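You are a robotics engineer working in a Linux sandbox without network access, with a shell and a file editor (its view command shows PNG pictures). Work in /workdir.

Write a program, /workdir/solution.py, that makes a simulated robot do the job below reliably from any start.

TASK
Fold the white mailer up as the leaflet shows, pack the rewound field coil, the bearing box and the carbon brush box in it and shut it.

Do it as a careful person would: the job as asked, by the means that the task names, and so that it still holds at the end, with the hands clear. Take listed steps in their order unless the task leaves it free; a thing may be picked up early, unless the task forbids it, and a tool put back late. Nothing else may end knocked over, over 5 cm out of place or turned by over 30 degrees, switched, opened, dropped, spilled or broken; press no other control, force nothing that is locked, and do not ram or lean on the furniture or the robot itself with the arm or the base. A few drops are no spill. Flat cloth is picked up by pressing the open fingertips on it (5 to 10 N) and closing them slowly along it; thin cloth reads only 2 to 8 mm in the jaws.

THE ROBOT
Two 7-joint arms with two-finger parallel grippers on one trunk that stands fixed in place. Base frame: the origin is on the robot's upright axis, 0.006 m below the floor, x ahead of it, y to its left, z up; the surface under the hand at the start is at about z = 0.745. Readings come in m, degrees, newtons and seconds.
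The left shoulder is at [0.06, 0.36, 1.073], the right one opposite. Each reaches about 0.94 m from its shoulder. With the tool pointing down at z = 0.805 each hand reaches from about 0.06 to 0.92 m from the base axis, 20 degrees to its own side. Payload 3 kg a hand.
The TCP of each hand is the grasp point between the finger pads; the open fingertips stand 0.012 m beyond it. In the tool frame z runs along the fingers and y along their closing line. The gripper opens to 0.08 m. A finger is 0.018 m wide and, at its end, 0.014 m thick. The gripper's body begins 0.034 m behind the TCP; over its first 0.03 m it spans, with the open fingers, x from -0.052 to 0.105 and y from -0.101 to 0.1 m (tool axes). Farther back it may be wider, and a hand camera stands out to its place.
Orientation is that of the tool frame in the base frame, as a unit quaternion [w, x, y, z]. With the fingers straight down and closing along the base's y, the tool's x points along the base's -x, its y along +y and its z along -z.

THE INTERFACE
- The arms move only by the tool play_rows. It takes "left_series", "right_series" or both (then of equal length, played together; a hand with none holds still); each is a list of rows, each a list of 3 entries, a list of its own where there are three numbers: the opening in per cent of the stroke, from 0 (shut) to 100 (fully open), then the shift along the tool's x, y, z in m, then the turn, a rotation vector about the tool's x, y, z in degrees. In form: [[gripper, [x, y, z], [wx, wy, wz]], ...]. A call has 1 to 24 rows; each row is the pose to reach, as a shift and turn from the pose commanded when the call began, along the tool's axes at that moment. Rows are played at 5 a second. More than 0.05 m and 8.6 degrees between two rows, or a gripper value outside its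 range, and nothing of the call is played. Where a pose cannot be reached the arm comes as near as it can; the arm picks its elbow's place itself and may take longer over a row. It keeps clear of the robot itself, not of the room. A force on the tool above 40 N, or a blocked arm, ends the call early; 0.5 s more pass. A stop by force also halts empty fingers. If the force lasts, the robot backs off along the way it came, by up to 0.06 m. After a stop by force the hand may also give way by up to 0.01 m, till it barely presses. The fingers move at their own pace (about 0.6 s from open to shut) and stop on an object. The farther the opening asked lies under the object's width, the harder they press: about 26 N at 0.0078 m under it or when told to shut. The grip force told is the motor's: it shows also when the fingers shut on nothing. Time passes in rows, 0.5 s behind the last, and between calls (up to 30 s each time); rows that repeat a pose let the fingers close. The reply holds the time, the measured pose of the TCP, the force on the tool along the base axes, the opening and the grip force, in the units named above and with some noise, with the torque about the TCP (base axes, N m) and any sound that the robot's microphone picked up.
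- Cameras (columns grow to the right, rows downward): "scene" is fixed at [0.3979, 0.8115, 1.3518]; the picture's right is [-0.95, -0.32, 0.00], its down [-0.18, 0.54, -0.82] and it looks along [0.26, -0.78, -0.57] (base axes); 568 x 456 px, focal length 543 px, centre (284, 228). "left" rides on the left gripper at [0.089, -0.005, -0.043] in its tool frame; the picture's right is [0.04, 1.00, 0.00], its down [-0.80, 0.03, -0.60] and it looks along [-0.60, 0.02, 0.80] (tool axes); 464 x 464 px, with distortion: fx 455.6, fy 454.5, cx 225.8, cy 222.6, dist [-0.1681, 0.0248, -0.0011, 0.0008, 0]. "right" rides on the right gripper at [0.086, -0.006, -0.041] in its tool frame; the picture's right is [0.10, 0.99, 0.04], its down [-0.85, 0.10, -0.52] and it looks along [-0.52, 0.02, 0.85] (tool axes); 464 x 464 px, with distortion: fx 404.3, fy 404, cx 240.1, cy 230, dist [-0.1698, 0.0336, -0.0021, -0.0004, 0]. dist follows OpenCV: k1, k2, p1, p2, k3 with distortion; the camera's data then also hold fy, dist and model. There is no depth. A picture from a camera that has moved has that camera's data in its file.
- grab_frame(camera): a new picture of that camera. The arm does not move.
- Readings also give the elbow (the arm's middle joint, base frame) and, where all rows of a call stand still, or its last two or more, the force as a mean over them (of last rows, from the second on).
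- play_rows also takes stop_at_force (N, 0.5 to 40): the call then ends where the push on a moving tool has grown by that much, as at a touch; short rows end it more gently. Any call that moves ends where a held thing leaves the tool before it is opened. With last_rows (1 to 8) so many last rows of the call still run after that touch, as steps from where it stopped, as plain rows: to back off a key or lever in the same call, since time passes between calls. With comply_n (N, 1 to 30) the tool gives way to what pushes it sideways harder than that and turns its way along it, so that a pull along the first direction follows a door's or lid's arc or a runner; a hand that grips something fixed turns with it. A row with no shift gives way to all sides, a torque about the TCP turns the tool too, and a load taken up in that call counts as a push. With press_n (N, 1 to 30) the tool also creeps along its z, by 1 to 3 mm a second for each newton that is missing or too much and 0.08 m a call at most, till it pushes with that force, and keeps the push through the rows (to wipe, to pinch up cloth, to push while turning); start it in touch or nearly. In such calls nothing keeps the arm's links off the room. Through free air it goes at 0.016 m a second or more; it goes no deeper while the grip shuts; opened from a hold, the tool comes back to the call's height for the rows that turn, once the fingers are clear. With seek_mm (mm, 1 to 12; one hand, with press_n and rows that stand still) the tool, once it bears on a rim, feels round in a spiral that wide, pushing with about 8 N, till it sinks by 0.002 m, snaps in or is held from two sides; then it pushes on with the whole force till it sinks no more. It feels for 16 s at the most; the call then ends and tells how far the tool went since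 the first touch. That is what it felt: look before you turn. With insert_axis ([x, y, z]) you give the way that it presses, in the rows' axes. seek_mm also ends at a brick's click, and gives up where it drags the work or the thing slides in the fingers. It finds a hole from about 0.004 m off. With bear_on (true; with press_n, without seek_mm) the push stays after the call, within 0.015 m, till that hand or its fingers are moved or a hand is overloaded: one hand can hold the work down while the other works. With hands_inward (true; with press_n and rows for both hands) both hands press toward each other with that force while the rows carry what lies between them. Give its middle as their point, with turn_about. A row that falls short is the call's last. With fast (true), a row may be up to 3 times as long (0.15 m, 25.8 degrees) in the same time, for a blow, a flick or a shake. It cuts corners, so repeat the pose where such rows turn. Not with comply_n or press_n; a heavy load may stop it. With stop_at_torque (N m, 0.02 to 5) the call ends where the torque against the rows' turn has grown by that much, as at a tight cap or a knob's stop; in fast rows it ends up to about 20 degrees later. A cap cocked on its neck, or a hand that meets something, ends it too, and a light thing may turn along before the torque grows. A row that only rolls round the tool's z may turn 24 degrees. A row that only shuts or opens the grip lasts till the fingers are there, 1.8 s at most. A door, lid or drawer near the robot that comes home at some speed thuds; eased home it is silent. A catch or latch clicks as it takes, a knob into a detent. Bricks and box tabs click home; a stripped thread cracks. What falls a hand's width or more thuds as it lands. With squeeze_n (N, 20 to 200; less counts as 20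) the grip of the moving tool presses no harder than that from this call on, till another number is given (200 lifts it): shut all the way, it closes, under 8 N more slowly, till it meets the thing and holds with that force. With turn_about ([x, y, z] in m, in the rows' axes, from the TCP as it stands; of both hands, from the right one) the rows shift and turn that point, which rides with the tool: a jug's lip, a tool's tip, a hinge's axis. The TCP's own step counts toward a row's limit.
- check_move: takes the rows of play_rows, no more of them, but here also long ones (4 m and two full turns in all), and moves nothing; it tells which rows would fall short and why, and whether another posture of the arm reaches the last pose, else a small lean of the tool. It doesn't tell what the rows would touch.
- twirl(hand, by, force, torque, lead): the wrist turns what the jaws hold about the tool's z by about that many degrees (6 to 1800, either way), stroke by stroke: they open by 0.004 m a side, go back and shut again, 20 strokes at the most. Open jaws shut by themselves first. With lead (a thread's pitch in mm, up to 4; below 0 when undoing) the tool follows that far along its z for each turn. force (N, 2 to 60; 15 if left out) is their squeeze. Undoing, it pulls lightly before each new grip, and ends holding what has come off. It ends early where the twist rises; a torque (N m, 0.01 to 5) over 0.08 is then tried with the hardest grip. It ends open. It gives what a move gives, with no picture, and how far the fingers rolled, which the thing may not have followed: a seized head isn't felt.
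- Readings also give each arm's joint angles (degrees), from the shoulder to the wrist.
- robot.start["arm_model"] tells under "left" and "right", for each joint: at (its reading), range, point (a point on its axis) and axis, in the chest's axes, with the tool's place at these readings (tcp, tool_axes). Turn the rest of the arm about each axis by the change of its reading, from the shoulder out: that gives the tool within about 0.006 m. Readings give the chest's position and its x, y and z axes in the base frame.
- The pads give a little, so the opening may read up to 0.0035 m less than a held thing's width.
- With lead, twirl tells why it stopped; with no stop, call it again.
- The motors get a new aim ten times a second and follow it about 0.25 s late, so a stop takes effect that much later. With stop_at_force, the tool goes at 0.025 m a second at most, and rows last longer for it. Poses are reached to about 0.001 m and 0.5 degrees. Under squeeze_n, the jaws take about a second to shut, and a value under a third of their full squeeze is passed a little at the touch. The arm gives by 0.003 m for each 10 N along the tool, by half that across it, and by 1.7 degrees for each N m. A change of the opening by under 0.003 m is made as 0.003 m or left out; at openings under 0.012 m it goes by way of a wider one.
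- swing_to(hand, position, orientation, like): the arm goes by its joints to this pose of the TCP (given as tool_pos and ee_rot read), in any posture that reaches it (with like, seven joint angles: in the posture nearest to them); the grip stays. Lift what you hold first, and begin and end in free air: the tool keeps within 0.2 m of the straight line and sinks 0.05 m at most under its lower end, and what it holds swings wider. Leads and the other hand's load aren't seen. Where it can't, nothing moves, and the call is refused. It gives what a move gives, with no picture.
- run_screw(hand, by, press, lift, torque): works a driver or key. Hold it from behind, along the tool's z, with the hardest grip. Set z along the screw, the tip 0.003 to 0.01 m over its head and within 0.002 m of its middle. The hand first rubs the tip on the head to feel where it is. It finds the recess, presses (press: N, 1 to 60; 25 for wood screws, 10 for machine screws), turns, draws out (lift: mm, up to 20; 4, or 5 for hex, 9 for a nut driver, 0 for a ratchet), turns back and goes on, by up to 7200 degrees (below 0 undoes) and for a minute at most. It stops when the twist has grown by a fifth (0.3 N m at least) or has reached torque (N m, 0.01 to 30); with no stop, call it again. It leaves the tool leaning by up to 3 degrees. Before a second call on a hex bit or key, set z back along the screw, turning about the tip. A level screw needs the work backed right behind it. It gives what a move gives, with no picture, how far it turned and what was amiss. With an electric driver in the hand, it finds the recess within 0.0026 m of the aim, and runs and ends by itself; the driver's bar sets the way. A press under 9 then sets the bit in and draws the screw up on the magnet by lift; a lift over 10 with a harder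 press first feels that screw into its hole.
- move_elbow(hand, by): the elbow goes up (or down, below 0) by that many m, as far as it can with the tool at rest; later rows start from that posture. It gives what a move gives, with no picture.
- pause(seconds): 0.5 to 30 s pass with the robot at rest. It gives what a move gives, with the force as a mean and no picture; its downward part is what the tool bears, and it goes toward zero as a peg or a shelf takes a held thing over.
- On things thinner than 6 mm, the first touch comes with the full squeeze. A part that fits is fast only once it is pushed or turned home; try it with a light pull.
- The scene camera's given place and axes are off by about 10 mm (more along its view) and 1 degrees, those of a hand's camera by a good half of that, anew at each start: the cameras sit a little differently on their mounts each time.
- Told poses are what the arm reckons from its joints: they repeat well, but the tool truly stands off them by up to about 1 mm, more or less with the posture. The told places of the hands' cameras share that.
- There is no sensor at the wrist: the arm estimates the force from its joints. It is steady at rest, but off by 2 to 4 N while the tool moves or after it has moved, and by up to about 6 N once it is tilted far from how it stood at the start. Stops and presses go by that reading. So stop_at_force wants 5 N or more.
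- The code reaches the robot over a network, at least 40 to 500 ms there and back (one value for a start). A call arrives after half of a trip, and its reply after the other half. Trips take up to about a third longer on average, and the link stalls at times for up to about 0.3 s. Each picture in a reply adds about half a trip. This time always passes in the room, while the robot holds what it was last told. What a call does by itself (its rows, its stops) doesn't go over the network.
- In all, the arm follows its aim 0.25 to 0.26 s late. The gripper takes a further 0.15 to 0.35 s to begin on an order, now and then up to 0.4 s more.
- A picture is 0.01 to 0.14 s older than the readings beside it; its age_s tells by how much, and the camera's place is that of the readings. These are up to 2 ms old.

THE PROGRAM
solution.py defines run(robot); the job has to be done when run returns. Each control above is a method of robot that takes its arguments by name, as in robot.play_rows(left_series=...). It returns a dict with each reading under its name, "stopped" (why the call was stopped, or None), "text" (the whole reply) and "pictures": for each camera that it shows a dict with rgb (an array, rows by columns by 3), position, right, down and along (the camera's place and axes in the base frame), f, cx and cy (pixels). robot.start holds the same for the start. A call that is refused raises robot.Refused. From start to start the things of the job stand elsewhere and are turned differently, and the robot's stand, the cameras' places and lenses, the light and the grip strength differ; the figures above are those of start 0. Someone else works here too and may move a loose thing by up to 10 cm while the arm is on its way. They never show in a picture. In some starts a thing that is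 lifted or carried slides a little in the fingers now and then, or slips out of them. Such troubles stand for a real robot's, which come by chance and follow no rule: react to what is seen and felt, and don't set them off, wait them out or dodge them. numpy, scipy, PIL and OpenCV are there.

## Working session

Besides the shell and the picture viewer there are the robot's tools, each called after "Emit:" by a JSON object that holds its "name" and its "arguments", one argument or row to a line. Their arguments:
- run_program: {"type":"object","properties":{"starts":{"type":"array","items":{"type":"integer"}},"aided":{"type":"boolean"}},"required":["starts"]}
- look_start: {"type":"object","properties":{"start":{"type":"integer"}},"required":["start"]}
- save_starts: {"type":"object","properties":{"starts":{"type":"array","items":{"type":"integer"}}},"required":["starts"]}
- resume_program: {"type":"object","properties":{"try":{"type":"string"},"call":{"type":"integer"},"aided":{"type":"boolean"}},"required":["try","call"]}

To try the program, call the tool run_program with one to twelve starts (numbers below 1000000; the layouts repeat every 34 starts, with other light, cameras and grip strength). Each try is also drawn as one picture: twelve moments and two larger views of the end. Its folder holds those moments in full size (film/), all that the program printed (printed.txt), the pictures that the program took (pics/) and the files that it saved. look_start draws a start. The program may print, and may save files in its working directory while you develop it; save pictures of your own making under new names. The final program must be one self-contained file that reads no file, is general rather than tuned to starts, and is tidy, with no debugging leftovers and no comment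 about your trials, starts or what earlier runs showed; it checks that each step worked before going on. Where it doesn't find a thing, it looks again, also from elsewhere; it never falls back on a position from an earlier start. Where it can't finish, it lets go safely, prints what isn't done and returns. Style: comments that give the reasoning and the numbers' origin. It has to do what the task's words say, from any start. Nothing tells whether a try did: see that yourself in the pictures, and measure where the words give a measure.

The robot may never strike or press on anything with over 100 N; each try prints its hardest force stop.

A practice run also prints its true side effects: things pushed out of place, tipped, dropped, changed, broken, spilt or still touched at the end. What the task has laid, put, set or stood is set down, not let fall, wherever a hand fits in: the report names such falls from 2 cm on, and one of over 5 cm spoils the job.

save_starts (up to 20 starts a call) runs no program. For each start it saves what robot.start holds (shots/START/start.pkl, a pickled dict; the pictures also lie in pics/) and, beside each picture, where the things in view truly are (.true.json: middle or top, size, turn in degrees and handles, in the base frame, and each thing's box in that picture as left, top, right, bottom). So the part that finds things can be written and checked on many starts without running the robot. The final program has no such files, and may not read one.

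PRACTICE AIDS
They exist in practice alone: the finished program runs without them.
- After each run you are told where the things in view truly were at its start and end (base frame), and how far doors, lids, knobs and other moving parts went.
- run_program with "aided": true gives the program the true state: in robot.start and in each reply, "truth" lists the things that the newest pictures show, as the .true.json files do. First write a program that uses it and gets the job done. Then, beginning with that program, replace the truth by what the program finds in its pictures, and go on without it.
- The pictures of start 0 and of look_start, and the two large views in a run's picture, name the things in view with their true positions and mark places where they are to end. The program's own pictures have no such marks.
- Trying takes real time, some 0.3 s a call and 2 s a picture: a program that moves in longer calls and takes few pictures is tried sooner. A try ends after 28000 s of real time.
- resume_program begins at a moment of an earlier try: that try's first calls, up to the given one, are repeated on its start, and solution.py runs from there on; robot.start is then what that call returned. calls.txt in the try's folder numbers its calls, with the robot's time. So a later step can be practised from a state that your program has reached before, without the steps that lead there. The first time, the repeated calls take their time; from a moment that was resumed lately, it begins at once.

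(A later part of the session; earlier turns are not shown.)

```bash
cd /workdir && cat src/1_base.py src/2_arms.py
```

```text
"""Fold the white roll-end mailer, pack the three motor spares in it and shut it.

Units are mm, degrees and newtons.  Two frames are used, both with z = 0 on the bench top:
the bench frame (x to the robot's right, y ahead) and the mailer frame (origin in the middle of
the mailer's floor, x along it, y toward the lid).  A `side` is +1 for right and -1 for left and
names a hand as well as the half of the mailer on which that hand works.
"""
import re
from contextlib import suppress
from functools import partial

import cv2
import numpy as np
from scipy import ndimage
from scipy.optimize import least_squares
from scipy.spatial.transform import Rotation

LEFT, RIGHT = SIDES = (-1, 1)
NAME = {LEFT: "left", RIGHT: "right"}
TIP = 12.0        # the fingertips stand this far beyond the TCP
OPEN = 80.0       # the jaws' stroke
STIFFNESS = 2.6   # N for each mm that a fingertip is commanded into something rigid


class Setback(Exception):
    """A step did not come out as planned."""


# ---------------------------------------------------------------- geometry

def turn(axis, degrees):
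    axis = np.eye(3)["xyz".index(axis)] if isinstance(axis, str) else np.asarray(axis, float)
    return cv2.Rodrigues(axis * np.radians(degrees))[0]


def turn_vector(R):
    return np.degrees(Rotation.from_matrix(R).as_rotvec())


def pose(p=(0, 0, 0), R=np.eye(3)):
    T = np.eye(4)
    T[:3, :3], T[:3, 3] = R, p
    return T


def flat_pose(x, y, yaw):
    return pose((x, y, 0), turn("z", yaw))


def inverse(T):
    return pose(-T[:3, :3].T @ T[:3, 3], T[:3, :3].T)


def apply(T, points):
    return np.asarray(points, float) @ T[:3, :3].T + T[:3, 3]


def about(point, axis, degrees):
    """The turn about a line through a point."""
    R = turn(axis, degrees)
    return pose(point - R @ point, R)


def shifted(T, x=0, y=0, z=0):
    return pose((x, y, z)) @ T


def mirrored(T, side):
    """A pose written for the right hand, carried over to the hand of `side`."""
    return np.diag([side, 1, 1, 1.0]) @ T @ np.diag([1, side, 1, 1.0])


def cos_sin(degrees):
    return np.array([np.cos(np.radians(degrees)), np.sin(np.radians(degrees))])


def wrapped(degrees, period=360):
    return (degrees + period / 2) % period - period / 2


def tool(camera, inward=0, ahead=0):
    """Orientation of the right hand.

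    With the fingers down, its camera points outward (camera = 0), to the robot (90) or inward
    (180).  Then the fingers are swung inward, and then ahead, by so many degrees.
    """
    return turn("x", ahead) @ turn("y", inward) @ turn("z", -camera) @ np.diag([1.0, -1, -1])


def at(place, R, point=(0, 0, TIP)):
    """The pose with orientation R that brings a point of the tool to a place."""
    return pose(np.asarray(place, float) - R @ point, R)


def tip_corners(width):
    """Outer corners of the fingertips: a finger is 18 wide and 14 thick."""
    return np.array([[x, y, TIP] for x in (-9, 9) for y in (-14 - width / 2, 14 + width / 2)])


def resting(place, R, normal=(0, 0, 1), corners=tip_corners(0)):
    """The pose in which the corners' middle is over `place` and the lowest of them on its plane."""
    middle = corners.mean(0)
    return at(place - np.asarray(normal) * ((corners - middle) @ R.T @ normal).min(), R, middle)


def poking(place, R, normal, corners=tip_corners(0)):
    """The pose in which whichever corner leads toward a surface touches it at `place`."""
    height = corners @ R.T @ normal
    weight = np.exp((height.min() - height) / 1.5)   # hands over smoothly from corner to corner
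    corner = weight @ corners / weight.sum()
    return at(place + np.asarray(normal) * (R @ corner @ normal - height.min()), R, corner)


def blend(A, B, t):
    """A pose between two (base frame).  Lean and twist are blended apart, so that the camera never
    turns through "away from the robot", where the last joint's range ends."""
    upright = np.diag([-1.0, 1, -1])

    def lean_and_twist(R):
        axis = np.array([R[1, 2], -R[0, 2], 0])
        sine = np.linalg.norm(axis)
        lean = axis / max(sine, 1e-12) * np.arctan2(sine, -R[2, 2])
        Q = cv2.Rodrigues(-lean)[0] @ R @ upright
        return np.array([lean[0], lean[1], np.degrees(np.arctan2(Q[1, 0], Q[0, 0]))])

    x, y, twist = (1 - t) * lean_and_twist(A[:3, :3]) + t * lean_and_twist(B[:3, :3])
    R = cv2.Rodrigues(np.array([x, y, 0]))[0] @ turn("z", twist) @ upright
    return pose((1 - t) * A[:3, 3] + t * B[:3, 3], R)


# ---------------------------------------------------------------- the mailer's die cut

CARD = 3.0   # thickness; the creases bend about the card's middle


def die_cut():
    """panel: (parent, a point of its crease, the crease's axis, outline), as measured on the flat
    blank.  Every crease is at 0 degrees when flat and at 90 in the finished box."""
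    def other_half(points):
        return [(-x, y) for x, y in points[::-1]]

    ear = [(94.7, 64.5), (148, 64.5), (151, 67.7), (151, 106.5), (126.5, 120), (94.7, 122)]
    wing = [(87, 126.5), (96, 128), (104, 132), (113, 139), (122, 148.5), (131, 161), (141, 176.6),
            (141, 217.7), (87, 237)]
    tuck = [(83, 244), (83, 279), (81.3, 287.3), (76.6, 294.2), (69.7, 298.9), (61.4, 300.5)]
    panels = {}
    for name, parent, y, half in (("floor", None, 0, [(98, -61.5), (98, 61.5)]),
                                  ("front", "floor", -61.5, [(95, -124), (95, -61.5)]),
                                  ("back", "floor", 61.5, [(95, 61.5), (95, 124)]),
                                  ("lid", "back", 124, [(87, 124), (87, 244)]),
                                  ("tuck", "lid", 244, tuck)):
        panels[name] = (parent, (0, y, CARD / 2), (np.sign(y), 0, 0), np.array(half + other_half(half)))
    for side in SIDES:
        for name, parent, x, outline in (
                ("front ear", "front", 94.7, [(x, -y) for x, y in ear[::-1]]),
                ("back ear", "back", 94.7, ear),
                ("wing", "lid", 87, wing),
                ("outer", "floor", 98, [(98, -63), (161.5, -63), (161.5, 63), (98, 63)]),
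                ("top", ("outer", side), 161.5, [(161.5, -59), (168.3, -59), (168.3, 59), (161.5, 59)]),
                ("inner", ("top", side), 168.3, [(168.3, -59), (228.5, -55.8), (228.5, 55.8), (168.3, 59)])):
            outline = outline if side == RIGHT else other_half(outline)
            panels[name, side] = (parent, (side * x, 0, CARD / 2), (0, -side, 0), np.array(outline))
    return panels


def outward_normals(outline):
    sides = np.roll(outline, -1, axis=0) - outline
    return sides[:, ::-1] * (1, -1) / np.linalg.norm(sides, axis=1, keepdims=True)


def outline_points():
    """Every 8 mm round each flat panel: the panel's number, a point, the way along and the way out."""
    rows = []
    for number, (_, _, _, outline) in enumerate(PANELS.values()):
        for a, b, (x, y) in zip(outline, np.roll(outline, -1, axis=0), outward_normals(outline)):
            count = round(np.linalg.norm(b - a) / 8)
            rows += [(number, (*(a + (b - a) * (i + 0.5) / count), CARD / 2), (-y, x, 0), (x, y, 0))
                     for i in range(count)]
    return [np.array(column) for column in zip(*rows)]


PANELS = die_cut()
OUTLINE = outline_points()
FRONT_CREASE = np.array(PANELS["front"][1])
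LID_CREASE = np.array([0, 61.5, 64.0])   # with the back wall upright
BLANK_MIDDLE = np.array([0, 58.0, 0])    # of the smallest circle (radius 258) round the flat blank


def panel_frames(angles):
    """For each panel, the motion from the flat blank to its place with these crease angles."""
    frames = {"floor": np.eye(4)}
    for name, (parent, point, axis, _) in PANELS.items():
        if parent:
            frames[name] = frames[parent] @ about(np.array(point), axis, angles.get(name, 0))
    return frames


# ---------------------------------------------------------------- moving the arms

BENCH = pose((0, 0, 745), turn("z", -90))   # the bench frame, at the told height
ABOVE_ALL = 285                             # a hand at this height clears the upright lid
ASIDE = pose((420, 400, 330), tool(90))     # where an idle hand waits, in the bench frame


class Arms:
    """Plays paths, given in `frame`, and keeps track of what the hands were last told."""

    def __init__(self, robot):
        self.robot = robot
        self.reading = robot.start
        self.frame = np.eye(4)
        self.told = {side: self.measured(side) for side in SIDES}
        self.width = {side: min(self.opening(side), OPEN) for side in SIDES}
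        self.clicked = False
        self.busy = RIGHT   # the hand that moved last

    def measured(self, side):
        w, x, y, z = self.reading[NAME[side] + "_ee_rot"]
        return pose(1000 * np.array(self.reading[NAME[side] + "_tool_pos"]),
                    Rotation.from_quat([x, y, z, w]).as_matrix())

    def opening(self, side):
        return 1000 * self.reading[NAME[side] + "_gripper_width"]

    def force(self, side):
        key = NAME[side] + "_mean force"
        return self.frame[:3, :3].T @ self.reading.get(key, self.reading[NAME[side] + "_wrist_force"])

    def here(self, side):
        return inverse(self.frame) @ self.told[side]

    def height(self, side):
        """How high the lowest corner of the fingertips really is."""
        return apply(inverse(self.frame) @ self.measured(side), tip_corners(self.opening(side)))[:, 2].min()

    def call(self, control, **arguments):
        try:
            reply = getattr(self.robot, control)(**arguments)
        except self.robot.Refused as refusal:
            raise Setback(f"refused: {refusal}") from None
        if "left_tool_pos" in reply:
            self.reading = reply
        self.clicked |= "click" in str(reply.get("heard", ""))
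        return reply

    def move(self, side, path=None, width=None, **how):
        return self.move_both({side: path}, {side: width}, **how)

    def nudge(self, side, x=0, y=0, z=0, width=None, **how):
        return self.move(side, shifted(self.here(side), x, y, z), width, **how)

    def jaws(self, side, width, **how):
        self.move(side, None, width, hold=2, **how)

    def move_both(self, paths, widths=None, step=20, hold=0, over=None, **options):
        """Go through the poses in `paths` (side: a pose or a list) with the openings in `widths`,
        `step` mm a row at most, and stay for `hold` rows.  With `over`, the way to the first pose
        leads up to that height, across and down.  True if an asked-for touch ended the move."""
        stations = {}
        for side, path in paths.items():
            self.busy = side
            path = self.here(side) if path is None else path
            path = path if isinstance(path, list) else [path]
            if over:
                path = [shifted(T, z=max(over - T[2, 3], 0)) for T in (self.here(side), path[0])] + path
            width = (widths or {}).get(side)
            if not isinstance(width, list):
                self.width[side] = self.width[side] if width is None else width
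                width = [self.width[side]] * len(path)
            stations[side] = [(self.told[side], self.width[side])]
            stations[side] += [(self.frame @ T, w) for T, w in zip(path, width)]
        rows = {side: [] for side in stations}
        for i in range(max(map(len, stations.values())) - 1):
            legs = {side: (s[min(i, len(s) - 1)], s[min(i + 1, len(s) - 1)]) for side, s in stations.items()}
            count = max(self.rows_needed(a[0], b[0], 40 if over and i < 3 else step) for a, b in legs.values())
            for side, ((A, wa), (B, wb)) in legs.items():
                rows[side] += [(blend(A, B, t), wa + (wb - wa) * t) for t in np.arange(1, count + 1) / count]
        return self.play({side: r + r[-1:] * hold for side, r in rows.items()}, options)

    @staticmethod
    def rows_needed(A, B, step):
        turns = [blend(A, B, t)[:3, :3] for t in np.linspace(0, 1, 5)]
        degrees = 4 * max(np.linalg.norm(turn_vector(a.T @ b)) for a, b in zip(turns, turns[1:]))
        # 8 degrees a row keeps under the limit of 8.6.
        return max(1, int(np.ceil(max(np.linalg.norm(B[:3, 3] - A[:3, 3]) / step, degrees / 8) - 1e-6)))

    def play(self, rows, options):
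        while any(rows.values()):
            series = {}
            for side, r in rows.items():
                steps = [(inverse(self.told[side]) @ T, w) for T, w in r[:24]]
                series[NAME[side] + "_series"] = [
                    [float(np.clip(100 * w / OPEN, 0, 100)), (D[:3, 3] / 1000).tolist(),
                     turn_vector(D[:3, :3]).tolist()] for D, w in steps]
            reply = self.call("play_rows", **series, **options)
            stop = reply["stopped"] or next((key for key in reply if "out of reach" in key), "")
            row = re.search(r"row (\d+)", stop)
            played = int(row.group(1)) if row else 24
            for side, r in rows.items():
                self.told[side], self.width[side] = r[:played][-1]
            rows = {side: r[played:] for side, r in rows.items()}
            if not stop:
                continue
            # After any stop the robot takes both hands' measured poses as the commanded ones.
            meant, self.told = self.told, {side: self.measured(side) for side in SIDES}
            if "held thing left" in stop:
                # Card that gives way between the jaws sets this off too.  Go on, with both hands
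                # back at their aims; whoever holds something checks the opening afterwards.
                remaining = max(map(len, rows.values()))
                for side in SIDES:
                    aim = [(meant[side], self.width[side])]
                    rows[side] = aim + (rows.get(side) or aim * remaining)
            elif "stop_at_force" in options and ("as was asked" in stop or "force on the tool" in stop):
                return True
            else:
                raise Setback(stop)
        return False

    def swing(self, side, T):
        """Go to a pose (base frame) by the joints, ending with the elbow over the shoulder."""
        joints = self.reading[NAME[side] + "_joint angles"]
        x, y, z, w = Rotation.from_matrix(T[:3, :3]).as_quat().tolist()
        like = [wrapped(joints[0] + joints[2]), 0, 0, joints[3], 0, 45, joints[6]]
        with suppress(Setback):
            self.call("swing_to", hand=NAME[side], position=(T[:3, 3] / 1000).tolist(),
                      orientation=[w, x, y, z], like=[float(angle) for angle in like])
            self.told = {side: self.measured(side) for side in SIDES}

    def unwind(self):
        """Over many moves an arm's first and third joint wind up against each other, till it is in
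        its own way.  This undoes that; the hands have to be in free air."""
        for side in SIDES:
            if abs(self.reading[NAME[side] + "_joint angles"][2]) > 30:
                self.swing(side, self.told[side])

    def let_go(self):
        """Open the hands, draw them back along their fingers and put them aside.  The one that was
        at work goes first, while the other one still holds the mailer down."""
        for side in (self.busy, -self.busy):
            with suppress(Setback):
                self.jaws(side, min(self.opening(side) + 35, OPEN), squeeze_n=200)
            with suppress(Setback):
                lifted = shifted(self.here(side), z=15)
                self.move(side, [lifted, lifted @ pose((0, 0, -70))], step=10)
            try:
                self.move(side, inverse(self.frame) @ BENCH @ mirrored(ASIDE, side), over=ABOVE_ALL)
            except Setback:
                self.swing(side, BENCH @ mirrored(ASIDE, side))
        self.unwind()

    def feel_down(self, side, depth, step):
        """Lower the hand till it touches; the height of its fingertips then, or None."""
        lowest = self.here(side)[2, 3] - depth
        while self.here(side)[2, 3] > lowest + 1:
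            self.nudge(side, z=lowest - self.here(side)[2, 3], step=step, stop_at_force=5)
            # The force reading alone is too rough; a real touch also keeps the hand from going on.
            height = self.height(side)
            self.nudge(side, z=-2.5, hold=1)
            if self.height(side) > height - 1.2:
                height = self.height(side)
                self.nudge(side, z=2.5)
                return height
        return None

    def bear_down(self, side, newtons, steps=8):
        """Shift the hand up or down, 3 mm a step at most, till it reads this upward force.
        Returns how far it has risen."""
        start = self.here(side)[2, 3]
        for _ in range(steps):
            missing = newtons - self.force(side)[2]
            if abs(missing) > 2:
                self.nudge(side, z=-np.clip(missing / STIFFNESS, -3, 3), hold=2)
        return self.here(side)[2, 3] - start
```

```bash
cd /workdir && cat src/3_sight.py src/4_move.py; cat dev/aid.py
```

```text
# ---------------------------------------------------------------- pictures

class View:
    """A hand camera's picture, as the logarithm of its colours, and the camera's told pose."""

    def __init__(self, side, picture, hand, width):
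        self.side, self.lens = side, picture
        axes = np.array([picture[axis] for axis in ("right", "down", "along")]).T
        self.told = self.camera = pose(1000 * np.array(picture["position"]), axes)
        self.log = np.log(cv2.GaussianBlur(np.float32(picture["rgb"]), (0, 0), 0.7) + 10)
        # The hand's own fingers are blanked out, with 8 mm to spare for the camera's error.
        hidden = np.zeros(self.log.shape[:2], np.uint8)
        for sign in SIDES:
            finger = [(x, sign * (width / 2 + y), z) for x in (-17, 17) for y, z in
                      ((-8, TIP + 8), (22, TIP + 8), (-8, -20), (34, -20))]
            cv2.fillConvexPoly(hidden, cv2.convexHull(np.int32(self.pixels(hand, finger))), 1)
        self.log[hidden > 0] = np.nan

    def correct(self, error):
        self.camera = self.told @ pose(error[:3], turn(error[3:], 1))

    def pixels(self, frame, points):
        local = apply(inverse(self.camera) @ frame, points)
        depth = np.maximum(local[..., 2], 1)
        x, y = local[..., 0] / depth, local[..., 1] / depth
        k1, k2, p1, p2, k3 = self.lens.get("dist", np.zeros(5))
        r = np.minimum(x * x + y * y, 1.2)   # far outside the picture the formula would fold back
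        gain = 1 + k1 * r + k2 * r ** 2 + k3 * r ** 3 + 2 * p1 * np.clip(y, -1, 1) + 2 * p2 * np.clip(x, -1, 1)
        return np.stack([self.lens["f"] * (x * gain + p2 * r) + self.lens["cx"],
                         self.lens.get("fy", self.lens["f"]) * (y * gain + p1 * r) + self.lens["cy"]], -1)

    def at_pixels(self, pixels):
        """Log colours at a table of pixels; NaN where the picture shows nothing."""
        return cv2.remap(self.log, np.float32(pixels), None, cv2.INTER_LINEAR, borderValue=(np.nan,) * 3)

    def colours(self, frame, points):
        return self.at_pixels(self.pixels(frame, points))


def grid(x0, x1, y0, y1, pitch, z=0):
    x, y = np.meshgrid(np.arange(x0, x1, pitch), np.arange(y0, y1, pitch))
    return np.stack([x, y, 0 * x + z], -1)


def median(values):
    """Median over the first axis of whatever was seen; NaN where nothing was."""
    return np.ma.median(np.ma.masked_invalid(values), axis=0).filled(np.nan)


# ---------------------------------------------------------------- fitting the mailer to pictures

# Wood lacks blue.  Taking off most of the red makes this measure nearly blind to shade.
PALENESS = np.float32([-0.7, 0, 1])
HIDDEN = 90   # the angle of a panel that is folded away, and so is not looked for


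class Edges:
    """Points on those edges of the mailer that a view shows.  `free` ones stand against the
    background; the others are creases, or edges in front of more card."""

    def __init__(self, view, frame, angles):
        self.view = view
        frames = np.array(list(panel_frames(angles).values()))
        self.eye = apply(inverse(frame), view.camera[:3, 3])
        owner, flat, along, outward = OUTLINE
        turns = frames[owner, :3, :3]
        points = np.einsum("nij,nj->ni", turns, flat) + frames[owner, :3, 3]
        # The cut edges are brown, so the white ends with the face that is turned to the camera.
        facing = np.sign(((self.eye - points) * turns[:, :, 2]).sum(1, keepdims=True)) * CARD / 2
        flat, points = flat + facing * (0, 0, 1), points + facing * turns[:, :, 2]
        across = np.cross(points - self.eye, np.einsum("nij,nj->ni", turns, along))
        across /= np.linalg.norm(across, axis=1, keepdims=True)
        across *= np.sign(np.einsum("ni,nij,nj->n", across, turns, outward))[:, None]
        within, beside, beyond = (self.depths(frames, points + d * across) for d in (-1.5, 3, 7))
        for depths in (within, beside):
            depths[owner, np.arange(len(owner))] = np.inf
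        free = np.isinf(beyond.min(0))
        parallel = abs(np.einsum("ni,ni->n", frames[beyond.argmin(0), :3, 2], turns[:, :, 2])) > 0.9
        keep = ((within.min(0) > -2) & (beyond.min(0) > -15) & (np.isinf(beside.min(0)) == free)
                & ~(parallel & (beyond.min(0) < 20)))
        self.owner, self.flat, self.points, self.across = owner[keep], flat[keep], points[keep], across[keep]
        self.free = free[keep]
        self.pixels = view.pixels(frame, self.points)
        self.normals = view.pixels(frame, self.points + self.across) - self.pixels
        self.normals /= np.linalg.norm(self.normals, axis=1, keepdims=True) + 1e-9

    def depths(self, frames, points):
        """How far behind each point its line of sight meets each panel; infinite if it misses."""
        depths = []
        for T, (_, _, _, outline) in zip(frames, PANELS.values()):
            eye, rays = apply(inverse(T), self.eye), (points - self.eye) @ T[:3, :3]
            t = (CARD / 2 - eye[2]) / (rays[:, 2] + 1e-9)
            normals = outward_normals(outline)
            hit = ((eye + t[:, None] * rays)[:, :2] @ normals.T < (outline * normals).sum(1) + 1).all(1)
            depths.append(np.where(hit & (t > 0), (t - 1) * np.linalg.norm(rays, axis=1), np.inf))
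        return np.array(depths)

    def strengths(self, reach):
        """Offsets across the edges, in pixels, and how much of an edge each of them shows."""
        offsets = np.arange(-reach - 1.5, reach + 1.6, 0.5)
        colours = self.view.at_pixels(self.pixels[:, None] + offsets[:, None] * self.normals[:, None])
        drop = colours[:, :-6] - colours[:, 6:]
        # Against the bench, blue drops by 0.4 and more; card on card differs by about 0.15.
        outer = np.minimum(drop[..., 2] / 0.4, drop @ PALENESS / 0.12)
        return offsets[3:-3], np.where(self.free[:, None], np.maximum(outer, 0), abs(drop[..., 1]) / 0.15)


def agreement(views, frame, angles, reach):
    """For each edge point in sight: from -1 if the pictures show no edge near it to 1 if they do."""
    best = np.concatenate([Edges(view, frame, angles).strengths(reach)[1].max(1) for view in views])
    return 2 * np.minimum(best[np.isfinite(best)], 1) - 1


def merit(views, frame, angles):
    """How much of the pictures this state of the mailer explains, beyond chance."""
    return sum(agreement(views, frame, angles, 3) - 0.2)


def search_mailer(views, frame, angles, xs, ys, yaws):
    """Of these shifts and turns of `frame`, the one that has most card just inside the mailer's
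    outline and least just outside."""
    shifts = np.array([(x, y, 0) for x in xs for y in ys])
    band = 0.7 * (xs[1] - xs[0])
    scores = np.zeros((len(yaws), len(shifts)))
    for view in views:
        edges = Edges(view, frame, angles)
        steady = edges.free & (edges.points[:, 2] < 70)   # the open lid sways too much to go by
        points, across = edges.points[steady][::3], edges.across[steady][::3]
        for score, yaw in zip(scores, yaws):
            inside, outside = (view.colours(frame, shifts[:, None] + (points + d * across) @ turn("z", yaw).T)
                               for d in (-band, band))
            score += np.nansum(np.clip((inside - outside) @ PALENESS, -0.3, 0.3), axis=1)
    yaw, shift = np.unravel_index(scores.argmax(), scores.shape)
    return frame @ flat_pose(*shifts[shift, :2], yaws[yaw])


def fit_mailer(views, frame, angles, reaches, creases=(), errors=None):
    """Draw the model's edges onto the nearest ones in the pictures, by shifting and turning the
    mailer, by bending `creases` and, if they are given, by changing the cameras' `errors`."""
    for reach in reaches:
        found = []
        for view in views:
            edges = Edges(view, frame, angles)
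            offsets, strengths = edges.strengths(reach)
            strengths = np.nan_to_num(strengths) * (1 - 0.4 * (offsets / (reach + 2)) ** 2)
            found.append((edges, offsets[strengths.argmax(1)], np.minimum(strengths.max(1), 1)))

        def changed(p):
            bent = {name: angles.get(name, 0) + d for name, d in zip(creases, p[3:])}
            moved = errors and {side: errors[side] + d for side, d in zip(SIDES, p[-12:].reshape(2, 6))}
            return frame @ flat_pose(*p[:3]), {**angles, **bent}, moved

        def misfit(p):
            new_frame, new_angles, new_errors = changed(p)
            frames = np.array(list(panel_frames(new_angles).values()))
            terms = [p / 30]
            for edges, offset, weight in found:
                if errors:
                    edges.view.correct(new_errors[edges.view.side])
                T = frames[edges.owner]
                pixels = edges.view.pixels(new_frame, np.einsum("nij,nj->ni", T[:, :3, :3], edges.flat) + T[:, :3, 3])
                miss = ((pixels - edges.pixels) * edges.normals).sum(1) - offset
                terms.append(weight * miss / np.sqrt(1 + (2 * miss / reach) ** 2))   # strays count little
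            # The cameras are said to be off by about 5 mm and half a degree.
            return np.concatenate(terms + [3 * e / np.repeat((5, 0.5), 3) for e in (new_errors or {}).values()])

        best = least_squares(misfit, np.zeros(3 + len(creases) + 12 * bool(errors)), method="lm").x
        misfit(best)
        frame, angles, errors = changed(best)
    return frame, angles, errors


def read_mailer(views, frame, angles, guess, shifts):
    """The mailer's frame and angles.  Creases in `guess` may stand anyhow; other half folded ones
    may have swayed; flat and locked ones stay as they were."""
    angles = angles | guess
    frame = search_mailer(views, frame, angles, shifts, shifts, shifts / 3)
    loose = [name for name in PANELS if 0 < angles[name] < 80 or guess.get(name, HIDDEN) != HIDDEN]
    for name in loose:
        trials = range(111, -1, -3) if name in guess else angles[name] + np.arange(-18, 19, 3)
        angles = max((angles | {name: angle} for angle in trials), key=partial(merit, views, frame))
    return fit_mailer(views, frame, angles, (6, 4, 3, 2), loose)[:2]


# ---------------------------------------------------------------- finding the goods

# name: (weights on log red, green and blue, each row of which has to come out high; length; width).
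# The weights set the thing off from wood and card; the coil's second row rules out plain red.
GOODS = {"rewound field coil": ([(1, -0.9, -0.25), (0, 2.5, -2.5)], 50, 42),
         "bearing box": ([(-1, 0, 1)], 45, 45),
         "carbon brush box": ([(-0.3, 1.8, -1)], 55, 34)}
GOODS_TOP = 16


def morph(image, how, size, shape=cv2.MORPH_ELLIPSE):
    return cv2.morphologyEx(np.float32(image), how, cv2.getStructuringElement(shape, (int(size) | 1,) * 2))


def spot(name, points, colours, wood):
    """Blobs of this thing's colour and size in a map, best first, as (x, y, heading of the length)."""
    weights, length, width = GOODS[name]
    mm = 1 / (points[0, 1, 0] - points[0, 0, 0])
    likeness = np.fmax((colours @ np.transpose(weights)).min(-1), max(min(weights @ wood), 0))
    likeness = morph(cv2.GaussianBlur(likeness, (0, 0), mm), cv2.MORPH_CLOSE, 26 * mm)   # fills print and tapes
    likeness -= morph(likeness, cv2.MORPH_OPEN, 70 * mm, cv2.MORPH_RECT)                 # drops larger things
    core = morph(likeness, cv2.MORPH_OPEN, 22 * mm)                                      # drops thinner ones
    found = []
    while core.max() > 0.05:
        peak = np.unravel_index(core.argmax(), core.shape)
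        labels = ndimage.label(morph(likeness > core[peak] / 2, cv2.MORPH_OPEN, 9 * mm) + (core >= core[peak]))[0]
        blob = labels == labels[peak]
        (x, y), size, heading = cv2.minAreaRect(np.float32(points[blob][:, :2]))
        misfit = max(abs(max(size) - length - 3), abs(min(size) - width - 2))   # a side face shows too
        if misfit < 16:
            found.append((core[peak] * (1 - misfit / 20), (x, y, heading + 90 * (size[1] > size[0]))))
        core[morph(blob, cv2.MORPH_DILATE, 30 * mm) > 0] = 0
    return [np.array(place) for _, place in sorted(found, reverse=True)]


# ---------------------------------------------------------------- looking

SHOULDER = (360, 60)   # the right one, in the bench frame
BENCH_MAP = grid(-700, 700, 200, 1000, 2)


def stretch(side, x, y):
    return np.hypot(x - side * SHOULDER[0], y - SHOULDER[1])


def nearer_hand(x):
    return RIGHT if x > 0 else LEFT


class Eyes:
    """What the hand cameras have found out about the bench, the mailer and the goods."""

    def __init__(self, arms):
        self.arms = arms
        self.errors = {side: np.zeros(6) for side in SIDES}
        self.bench = BENCH   # till its true height has been felt
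        self.mailer, self.angles = None, dict.fromkeys(PANELS, 0)
        self.white = self.wood = None
        self.places = {}

    def view(self, side):
        picture = self.arms.call("grab_frame", camera=NAME[side])["pictures"][NAME[side]]
        view = View(side, picture, self.arms.measured(side), self.arms.opening(side))
        view.correct(self.errors[side])
        return view

    def views_from(self, frame, poses):
        self.arms.frame = frame
        views = []
        for T in poses:
            self.arms.move_both({side: mirrored(T, side) for side in SIDES}, dict.fromkeys(SIDES, OPEN),
                                over=ABOVE_ALL, hold=1)
            views += [self.view(side) for side in SIDES]
            self.arms.unwind()
        return views

    def survey(self, x=250):
        """Three views from each hand, which together cover all of the bench that is within reach."""
        return self.views_from(self.bench, [pose((x, 380, 500), tool(camera, 0, -7)) for camera in (120, 85, 45)])

    def colours(self, views, points):
        """The bench from above, with the card as white."""
        return median([view.colours(self.bench, points) - self.white[view.side] for view in views])

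    def find_blank(self, views):
        rough = search_mailer(views, self.bench, {}, np.arange(-400, 401, 20), np.arange(340, 821, 20),
                              np.arange(0, 360, 6))
        self.mailer = fit_mailer(views, rough, {}, (16, 10, 6, 3))[0]

    def calibrate(self, views):
        """The flat blank serves as a target: it tells how the cameras really sit, and their colour casts."""
        self.mailer[2, 3] = self.bench[2, 3]
        self.mailer, _, self.errors = fit_mailer(views, self.mailer, {}, (16, 10, 6, 3, 2), (), self.errors)
        self.white = {side: median(np.vstack([view.colours(self.mailer, grid(-220, 220, -50, 50, 10)).reshape(-1, 3)
                                              for view in views if view.side == side])) for side in SIDES}
        colours = self.colours(views, BENCH_MAP[::4, ::4])
        self.wood = median(colours[colours[..., 0] - colours[..., 2] > 0.2])

    def bare_wood(self, views):
        """Where the map shows the bench's own hue, and a frame on its front edge, ahead of the robot."""
        hue, wood = np.diff(self.colours(views, BENCH_MAP)), np.diff(self.wood)
< truncated lines 286-291 >
...shape)
        return bare, flat_pose(0, offsets[offset] + 3, np.degrees(np.arctan(slopes[slope])))

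    def look_at(self, name, x, y):
        """Look down on a place from 350 mm; where the thing lies, if it is within 150 mm of there."""
        side = nearer_hand(x)
        self.arms.frame = self.bench
        # The camera looks 35 degrees ahead of the fingers; far out, the wrist cannot undo all of that.
        R = tool(90, 0, np.interp(stretch(side, x, y), (600, 750, 850), (-25, -5, 15)))
        self.arms.move_both({side: at((x, y, GOODS_TOP), R, (-110, 0, 245)), -side: mirrored(ASIDE, -side)},
                            {side: OPEN}, over=ABOVE_ALL, hold=1)
        self.arms.unwind()
        points = grid(x - 180, x + 180, y - 180, y + 180, 1, GOODS_TOP)
        return next(iter(spot(name, points, self.colours([self.view(side)], points), self.wood)), None)

    def likely_places(self, name):
        yield from self.places.get(name, [])[:3]
        for x in (250, 400):
            points = BENCH_MAP + (0, 0, GOODS_TOP)
            yield from spot(name, points, self.colours(self.survey(x), points), self.wood)[:3]

    def find(self, name):
        for x, y, *_ in self.likely_places(name):
            place = self.look_at(name, x, y) if stretch(nearer_hand(x), x, y) < 900 else None
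            if place is not None:
                self.places[name] = [place]
                return place
        raise Setback(f"the {name} is nowhere to be seen")

    def watch(self, *guesses):
        """Look at the mailer from both ends, and update its place and angles.  A guess names the
        creases that the last step has bent, with their likely angles; the best one is taken."""
        for T in (pose((170, -30, 310), tool(20, 5)), pose((200, -90, 420), tool(40))):
            views = self.views_from(self.mailer, [T])
            for shifts in (np.arange(-16, 17, 4), np.arange(-130, 131, 10)):   # it may have been shoved
                fits = [read_mailer(views, self.mailer, self.angles, guess, shifts) for guess in guesses or [{}]]
                best = max(fits, key=lambda fit: merit(views, *fit))
                if agreement(views, *best, 2).mean() > 0.4:
                    self.mailer, self.angles = best
                    self.arms.frame = self.mailer
                    return
        raise Setback("the mailer does not look as it should")


# ---------------------------------------------------------------- moving the goods and the blank

NOTCH = np.array([151.0, 63.0])   # the inner corner between an ear and a side wall of the flat blank
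CARRY = 45                        # fingertip height at which a held thing clears the others
GRIP_HEIGHT = 7                   # clears the card and leaves 9 mm or more of the goods between the pads


def upright(side, x, y, twist=0):
    """Fingers down and camera to the robot; close to its shoulder and far out, the hand has to lean."""
    return tool(90 - twist, 0, np.interp(stretch(side, x, y), (240, 330, 750, 860), (-25, 0, 0, 38)))


def distance_to(mask):
    """For each point of the bench map, how far the nearest one in `mask` is."""
    return 2 * ndimage.distance_transform_edt(~mask)


def best_point(cost):
    return BENCH_MAP[np.unravel_index(cost.argmin(), cost.shape)]


def feel_bench(arms, bare):
    """The height of the bench top, felt where the wood is bare all round."""
    x, y, _ = best_point(np.hypot(BENCH_MAP[..., 0], BENCH_MAP[..., 1] - 520) - 20 * np.minimum(distance_to(~bare), 70))
    side = nearer_hand(x)
    arms.move_both({side: at((x, y, 32), tool(90)), -side: mirrored(ASIDE, -side)}, {side: 0}, over=150, hold=1)
    height = arms.feel_down(side, 64, step=1.5)
    arms.nudge(side, z=60)
    if height is None:
        raise Setback("the bench top was not felt")
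    return height


def slide_blank(arms, blank, goal):
    """Two fingertips in opposite notches cage the blank, without squeezing it, and slide it toward
    `goal`.  The arms allow the line between them 70 degrees either way, so a large turn takes two goes."""
    yaw, wanted = turn_vector(blank[:3, :3])[2], turn_vector(goal[:3, :3] @ blank[:3, :3].T)[2]
    choices = []
    for diagonal in ((1, 1), (1, -1)):
        line = wrapped(yaw + diagonal[1] * np.degrees(np.arctan2(*NOTCH[::-1])), 180)
        swing = np.clip(line + wanted, -70, 70) - line
        choices.append((abs(line) > 70, round(abs(wanted - swing)), abs(line - 20), swing, diagonal))
    *_, swing, diagonal = min(choices)
    right_corner = np.array(diagonal) * np.sign(blank[0, :2] @ (NOTCH * diagonal))
    half_tip = np.array([14, 9])

    def in_notch(side, T, gap, z):
        x, y, _ = apply(T, (*side * right_corner * (NOTCH + abs(T[:2, :2].T) @ half_tip + gap), 0))
        return resting((x, y, z), upright(side, x, y))

    arms.move_both({side: [in_notch(side, blank, 14, z) for z in (50, 7)] for side in SIDES},
                   dict.fromkeys(SIDES, 0), over=120, hold=1)
    ride = {}
    for side in SIDES:
        felt = arms.feel_down(side, 10, step=1)   # None beyond the bench's edge
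        if felt is not None and felt > 2:
            raise Setback("a fingertip came down on the card")
        ride[side] = (felt or 0) + 1.2
        arms.move(side, in_notch(side, blank, 14, ride[side]))
    arms.move_both({side: in_notch(side, blank, 2, ride[side]) for side in SIDES}, step=5)
    # Shifting comes first: only at the goal is there sure to be room for turning.
    way = apply(goal, BLANK_MIDDLE) - apply(blank, BLANK_MIDDLE)
    path = [shifted(blank, *way * t) for t in np.linspace(0, 1, 5)]
    path += [path[-1] @ about(BLANK_MIDDLE, "z", a) for a in np.linspace(0, swing, 2 + int(abs(swing) / 3))]
    arms.move_both({side: [in_notch(side, T, 2, ride[side]) for T in path] for side in SIDES}, step=12)
    arms.move_both({side: [in_notch(side, path[-1], 8, z) for z in (ride[side], 50)] for side in SIDES})


def pick_up(arms, name, place, crosswise):
    """Take a thing across its width, or `crosswise` to that.  Returns the hand that holds it."""
    x, y, heading = place
    side = nearer_hand(x)
    _, length, width = GOODS[name]
    twist = wrapped(wrapped(heading + 90, 90 if length == width else 180) + 90 * crosswise, 180)
    opening = min((length if crosswise else width) + 26, OPEN)
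    grip = resting((x, y, GRIP_HEIGHT), upright(side, x, y, twist), corners=tip_corners(width / 2))
    arms.move(side, [shifted(grip, z=70), shifted(grip, z=22)], opening, step=40, hold=1)
    if arms.move(side, grip, step=4, stop_at_force=7) and arms.height(side) > 12:
        raise Setback(f"a finger came down on something at the {name}")
    arms.move(side, None, 0, hold=4, squeeze_n=20)   # the gentlest grip, for the cartons' sake
    check_grip(arms, side, 12, length + 10, "the " + name)
    arms.nudge(side, z=CARRY - GRIP_HEIGHT, step=10)
    check_grip(arms, side, 12, length + 10, "the " + name)
    return side


def set_down(arms, side, name, spot_on):
    """Lower the held thing toward the pose `spot_on` till it stands, and let go of it."""
    check_grip(arms, side, 12, OPEN, "the " + name)
    arms.move(side, shifted(spot_on, z=22), hold=1)
    arms.feel_down(side, 30, step=2)
    arms.jaws(side, arms.opening(side) + 8, squeeze_n=200)
    arms.move(side, arms.here(side) @ pose((0, 0, -70)), step=12)


def park(arms, side, name, x, y):
    standing = resting((x, y, GRIP_HEIGHT), upright(side, x, y))
    arms.move(side, shifted(standing, z=CARRY - GRIP_HEIGHT))
    set_down(arms, side, name, standing)


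def pack(arms, side, name, end):
    """Put the held thing in the middle of the mailer or at one `end`.  The hand is longer than the
    box, so at an end it leans inward: that keeps its palm and the finger's root off the side wall."""
    R = tool(90, -13 * end)
    standing = at((end * (69 - arms.opening(side) / 2), -3, CARD + GRIP_HEIGHT + 4), R)
    # The thing stays low till it is beside the mailer and then goes over the side wall, in front of the lid.
    way_in = nearer_hand(arms.here(side)[0, 3])
    arms.move(side, [at((way_in * 260, -10, CARRY), tool(90)), at((way_in * 190, -10, 90), tool(90)),
                     shifted(standing, z=82)])
    set_down(arms, side, name, standing)


"""development harness: logs every move (with the truth when aided) and every watch"""
import core,time,sys,pickle,traceback,builtins
from core import *
LONG={'front wall':'front','back wall':'back','lid':'lid','tuck flap':'tuck'}; SH={'front':'F','back':'B','lid':'L','tuck':'T','floor':'_'}
for s in SIDES:
    for a,k,b in (('front ear','front ear','fe'),('back ear','back ear','be'),('outer wall','outer','o'),('wall top','top','t'),('inner wall','inner','i'),('lid wing','wing','w')):
        LONG[NAME[s]+' '+a]=(k,s); SH[k,s]=NAME[s][0]+b
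class S: n=0; ang={}; shown={}; box=None; things={}; log=[]; watches=[]; fresh=set(); cheat=False; job=None; states={}; finds=[]
def out(*a):
    with open('out.txt','a') as f: builtins.print(*a,file=f)
def both(*a): out('##',*a); builtins.print(*a)
core.print=both
f=lambda v,d=0:','.join(f'{round(float(x),d)+0.:.{d}f}' for x in v)
def absorb(truth):
    T={t['name']:t for t in truth}; S.things.update(T)
    a={LONG[n[13:]]:t['now'] for n,t in T.items() if 'now' in t and n[13:] in LONG}
    if 'white mailer' in T:
        A=[(0,0,1.5)]; B=[T['white mailer']['centre']]
        for n,p in {'front wall':(0,-61.5),'back wall':(0,61.5),'left outer wall':(-98,0),'right outer wall':(98,0)}.items():
            if 'white mailer '+n in T: A.append((*p,1.5)); B.append(T['white mailer '+n]['pivot'])
        A=np.array(A); B=np.array(B)*1000
        R=turn('z',T['white mailer']['yaw']) if np.linalg.matrix_rank(A-A.mean(0))<2 else Rotation.align_vectors(B-B.mean(0),A-A.mean(0))[0].as_matrix()
        S.box=pose(B.mean(0)-R@A.mean(0),R)
        for k,sg in (('front',-1),('back',1)):
            for side in ('left','right'):
                t=T.get(f'white mailer {side} {k} ear')
                if t and k not in a: v=R.T@t['axis']*(sg if side=='left' else -sg); a[k]=np.degrees(np.arctan2(v[2],sg*v[1]))
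    S.ang.update(a); S.fresh|=set(a)
Arms.tip=lambda a,side:apply(inverse(a.frame)@a.measured(side),(0,0,TIP))
_call=Arms.call
def call(a,control,**k):
    old=a.reading; r=_call(a,control,**k); S.n+=1
    if control=='swing_to': h=k['hand']; out('   ~',S.n,h,f(old[h+'_joint angles']),'>',f(r[h+'_joint angles']),f(1000*(np.array(r[h+'_tool_pos'])-k['position']),1))
    if 'truth' in r: absorb(r['truth'])
    x={p:q for p,q in r.items() if ('out of reach' in p or p in('stopped','heard')) and q}
    if x and 'as was asked' not in str(x): out('   !',S.n,str(x)[:200],*([f(r[NAME[s]+'_joint angles']) for s in SIDES] if 'reach' in str(x) else []))
    return r
Arms.call=call
_play=Arms.play
def play(a,rows,options):
    try: return _play(a,rows,options)
    finally:
        fr=[x for x in traceback.extract_stack() if x.name not in('play','move','move_both','nudge','jaws','feel_down')][-1]
        o=f'{S.n} {fr.name}:{fr.lineno%100}'
        for s in SIDES:
            if s in rows or np.linalg.norm(a.force(s)-S.shown.get(('F',s),0))>5: S.shown['F',s]=a.force(s); o+=f' {NAME[s][0].upper()}[{f(a.tip(s))} F{f(a.force(s))} g{a.opening(s):.1f}'+(f'/{g:.0f}N' if (g:=a.reading[NAME[s]+'_gripper_force'])>1.5 else '')+']'
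        if S.box is not None and S.job.eyes.mailer is not None:
            D=inverse(S.job.eyes.mailer)@S.box; b=f'{f(D[:3,3])}/{f(turn_vector(D[:3,:3]))}'
            if b!=S.shown.get('box'): o+=' box '+b; S.shown['box']=b
            ch={k:v for k,v in S.ang.items() if abs(v-S.shown.get(k,0))>2.4}; S.shown.update(ch); o+=' '+' '.join(f'{SH[k]}={v:.0f}' for k,v in ch.items())
        out(o); S.log.append(dict(n=S.n,told=dict(a.told),width=dict(a.width),frame=a.frame,box=S.box,ang=dict(S.ang),meas={s:a.measured(s) for s in SIDES},w={s:a.opening(s) for s in SIDES},q={s:a.reading[NAME[s]+'_joint angles'] for s in SIDES}))
Arms.play=play
_view=Eyes.view
def view(e,side):
    v=_view(e,side); v.args=(side,v.lens,e.arms.measured(side),e.arms.opening(side)); v.err=e.errors[side].copy(); S.last=v; return v
Eyes.view=view
_vf=Eyes.views_from
def vf(e,*a): S.views=_vf(e,*a); return S.views
Eyes.views_from=vf
_watch=Eyes.watch
def watch(e,*g):
    before=(e.mailer.copy(),dict(e.angles)); j=S.job; t=time.process_time()
    try: _watch(e,*g)
    finally:
        S.watches.append(dict(n=S.n,views=[(v.args,v.err) for v in S.views],before=before,guesses=g,box=S.box,ang=dict(S.ang),white=e.white,wood=e.wood,after=(e.mailer,dict(e.angles))))
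        D=inverse(before[0])@e.mailer; o=f'== {S.n} watch q{agreement(S.views,e.mailer,e.angles,2).mean():.2f} {time.process_time()-t:.0f}s moved {f(D[:2,3])},{turn_vector(D[:3,:3])[2]:.0f}d'
        if S.box is not None: D=inverse(e.mailer)@S.box; o+=f' err {f(D[:3,3],1)}/{turn_vector(D[:3,:3])[2]:.1f}'
        out(o,' '.join(f'{SH[k]}={v:.0f}'+(f'({S.ang[k]:.0f})' if abs(S.ang.get(k,v)-v)>4 else '') for k,v in e.angles.items() if abs(v-before[1][k])>4 or abs(S.ang.get(k,v)-v)>4))
    S.states[S.n]=pickle.dumps(({k:v for k,v in vars(e).items() if k!='arms'},{k:v for k,v in vars(j).items() if k not in('arms','eyes')},e.arms.told,e.arms.width,e.arms.frame,S.ang,S.shown))
Eyes.watch=watch
_cal=Eyes.calibrate
def cal(e,views):
    r=_cal(e,views); B=inverse(e.bench)@e.mailer; o=f'== {S.n} calibrate at {f(B[:2,3])},{turn_vector(B[:3,:3])[2]:.0f}d'
    if S.box is not None: D=inverse(e.mailer)@S.box; o+=f' err {f(D[:3,3],1)}/{turn_vector(D[:3,:3])[2]:.1f}'
    out(o); return r
Eyes.calibrate=cal
_look=Eyes.look_at
def look(e,name,x,y):
    p=_look(e,name,x,y); o=f'== {S.n} look {name.split()[1]} {p if p is None else f(p)}'; t=S.things.get(name)
    if t and p is not None: o+=f' err {f(p[:2]-apply(inverse(e.bench),np.array(t["centre"])*1000)[:2])},{wrapped(p[2]-t["yaw"]-90,90):.0f}d'
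    S.finds.append((name,x,y,S.last.args,S.last.err,e.bench,e.white,e.wood,t)); out(o); return p
Eyes.look_at=look
_init=Job.__init__
def init(j,robot): _init(j,robot); S.job=j
Job.__init__=init
def guarded(fn):
    try: fn()
    finally: pickle.dump(dict(log=S.log,watches=S.watches,states=S.states,finds=S.finds),open('log.pkl','wb'))
def resume(robot,folder,call):
    j=Job(robot); E,J,j.arms.told,j.arms.width,j.arms.frame,S.ang,S.shown=pickle.loads(pickle.load(open(f'/workdir/runs/{folder}/log.pkl','rb'))['states'][call])
    vars(j.eyes).update(E); vars(j).update(J); j.arms.frame=j.eyes.mailer; S.n=call; return j
def resume_mid(robot,folder,watch_folder,watch_call,call):
    """resume between watches: job state from an earlier watch, arm aims from the move log"""
    j=resume(robot,watch_folder,watch_call); r=[r for r in pickle.load(open(f'/workdir/runs/{folder}/log.pkl','rb'))['log'] if r['n']==call][-1]
    S.n=call; S.ang=r['ang']; S.box=r['box']; j.arms.frame=r['frame']; j.arms.told=r.get('told',r['meas']); j.arms.width=r.get('width',r['w']); return j
```

```bash
cd /workdir && ./res 072_start6 153 10 16; cat lf sm rg show | head -60; ls runs | tail -5; ls shots | head -50
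```

```text
#!/bin/bash
# filtered log of the last N runs (default 1)
for d in $(ls -d /workdir/runs/*/ | sort -V | tail -${1:-1}); do echo $d; grep -v "views_from\|set_down\|pick_up\|park\|look_at\|slide_b\|feel_b" $d/out.txt | awk -v n=${2:-0} '{k=($1 ~ /^[0-9]+$/)?$1:$2; if (k !~ /^[0-9]+$/ || k+0>=n) print}'; done
#!/bin/bash
# summary of the last N runs
for d in $(ls -d /workdir/runs/*/ | sort -V | tail -${1:-1}); do echo $d; grep "watch\|^##\|^   !" $d/out.txt | grep -v "held thing" | cut -c1-230; done
#!/bin/bash
# ./rg folder from to
awk -v a=$2 -v b=$3 '{k=($1 ~ /^[0-9]+$/)?$1:$2; if (k ~ /^[0-9]+$/) c=k+0; if (c>=a && c<=b) print}' /workdir/runs/$1/out.txt | cut -c1-210
#!/usr/bin/env python3
import sys,glob,cv2,numpy as np,os
a=sys.argv[1:]
ds=sorted(glob.glob('/workdir/runs/*/'),key=lambda d:int(os.path.basename(d[:-1]).split('_')[0]))
d=ds[-1]; sc=1; cols=3; sel=None
for x in a:
    if x.startswith('r'): d=[q for q in ds if int(os.path.basename(q[:-1]).split('_')[0])==int(x[1:])][0]
    elif x.startswith('s'): sc=float(x[1:])
    elif x.startswith('c'): cols=int(x[1:])
    else: sel=x
fs=[f for f in sorted(glob.glob(d+'pics/*.png')) if not os.path.basename(f).startswith('000')]
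if sel: fs=eval('fs[%s]'%sel) if ':' in sel else [fs[int(i)] for i in sel.split(',')]
ims=[]
for f in fs:
    i=cv2.imread(f)
    if 'scene' not in f: i=i[::-1,::-1]
    i=cv2.resize(i,(int(464*sc*i.shape[1]/i.shape[0]),int(464*sc)),interpolation=cv2.INTER_CUBIC); cv2.putText(i,os.path.basename(f)[:-4],(3,15),0,.5,(0,255,255),1); ims.append(i)
rows=[np.hstack(ims[i:i+cols]) for i in range(0,len(ims),cols)]; W=max(r.shape[1] for r in rows)
cv2.imwrite('/workdir/tmp/a.png',np.vstack([np.pad(r,((0,0),(0,W-r.shape[1]),(0,0))) for r in rows])); print(d,len(fs))
073_start11
074_start11
075_start6
076_start11
077_start11
0
1
10
11
12
13
14
15
16
17
18
19
2
20
21
22
23
3
4
5
6
7
8
9
```

Emit:
{"name": "resume_program", "arguments": {
  "try": "072_start6",
  "call": 153,
  "aided": true
}}

```text
start 6: the program ran to its end; ended at 810 s after 195 calls; force stops 0; side effects: none; picture: runs/078_start6/film.png
truly, at the start (base frame, m): white mailer middle [0.477, 0.139, 0.749], turned -81.0 degrees; rewound field coil middle [0.66, 0.495, 0.756], turned -75.0 degrees; white mailer inside top [0.481, 0.14, 0.751], turned -81.0 degrees; bearing box middle [0.551, -0.143, 0.756], turned -41.0 degrees; carbon brush box middle [0.547, -0.302, 0.756], turned 60.0 degrees; white mailer left wall top middle [0.452, 0.302, 0.749], turned to 0.0 degrees (shut 90.0, open 0.0); white mailer left outer wall middle [0.457, 0.268, 0.749], turned to 0.0 degrees (shut 90.0, open 0.0); white mailer left inner wall middle [0.447, 0.336, 0.749], turned to 0.0 degrees (shut 90.0, open 0.0); white mailer left back ear middle [0.549, 0.274, 0.749], turned to 0.0 degrees (shut 90.0, open 0.0); white mailer left front ear middle [0.368, 0.246, 0.749], turned to -0.0 degrees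 (shut 90.0, open 0.0); white mailer left lid wing middle [0.643, 0.276, 0.749], turned to 0.0 degrees (shut 90.0, open 0.0); white mailer back wall middle [0.569, 0.153, 0.749], turned to -0.0 degrees (shut 90.0, open 0.0); white mailer right inner wall middle [0.507, -0.058, 0.749], turned to 0.0 degrees (shut 90.0, open 0.0); white mailer right wall top middle [0.502, -0.024, 0.749], turned to 0.0 degrees (shut 90.0, open 0.0); white mailer front wall middle [0.385, 0.125, 0.749], turned to 0.0 degrees (shut 90.0, open 0.0); white mailer lid middle [0.659, 0.167, 0.749], turned to -0.0 degrees (shut 90.0, open 0.0)
truly, at the end (base frame, m): white mailer right wall top middle [0.499, -0.095, 0.812], turned to 89.5 degrees (shut 90.0, open 0.0); white mailer left wall top middle [0.499, 0.095, 0.812], turned to 89.6 degrees (shut 90.0, open 0.0); white mailer left lid wing middle [0.5, 0.086, 0.786], turned to 93.0 degrees (shut 90.0, open 0.0); white mailer right lid wing middle [0.499, -0.081, 0.787], turned to 103.2 degrees (shut 90.0, open 0.0); white mailer right outer wall middle [0.499, -0.098, 0.781], turned to 89.6 degrees (shut 90.0, open 0.0); white mailer left outer wall middle [0.499, 0.099, 0.781], turned to 89.6 degrees (shut 90.0, open 0.0); white mailer right inner wall middle [0.499, -0.091, 0.781], turned to 89.9 degrees (shut 90.0, open 0.0); white mailer left inner wall middle [0.499, 0.092, 0.781], turned to 89.7 degrees (shut 90.0, open 0.0); white mailer lid middle [0.499, 0.0, 0.81], turned to 91.1 degrees (shut 90.0, open 0.0); white mailer front wall middle [0.437, 0.0, 0.78], turned to 89.2 degrees (shut 90.0, open 0.0); white mailer tuck flap middle [0.44, 0.0, 0.779], turned to 88.5 degrees (shut 90.0, open 0.0); white mailer back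 wall middle [0.56, 0.0, 0.781], turned to 91.1 degrees (shut 90.0, open 0.0)
truly, parts that move: white mailer left wall top turns from 90 (shut) to 0 (open) degrees: 0 at the start, 0 to 99.4 on the way, 89.6 at the end; white mailer left outer wall turns from 90 (shut) to 0 (open) degrees: 0 at the start, 0 to 90.4 on the way, 89.6 at the end; white mailer left inner wall turns from 90 (shut) to 0 (open) degrees: 0 at the start, 0 to 107.3 on the way, 89.7 at the end; white mailer left back ear turns from 90 (shut) to 0 (open) degrees: 0 at the start, 0 to 160.6 on the way, 89.6 at the end; white mailer left front ear turns from 90 (shut) to 0 (open) degrees: -0 at the start, -0 to 160.7 on the way, 89.5 at the end; white mailer left lid wing turns from 90 (shut) to 0 (open) degrees: 0 at the start, -3 to 172 on the way, 93 at the end; white mailer back wall turns from 90 (shut) to 0 (open) degrees: -0 at the start, -0 to 91.1 on the way, 91.1 at the end; white mailer right inner wall turns from 90 (shut) to 0 (open) degrees: 0 at the start, 0 to 110.9 on the way, 89.9 at the end
While packing the carbon brush box: the right hand does not hold the carbon brush box
```

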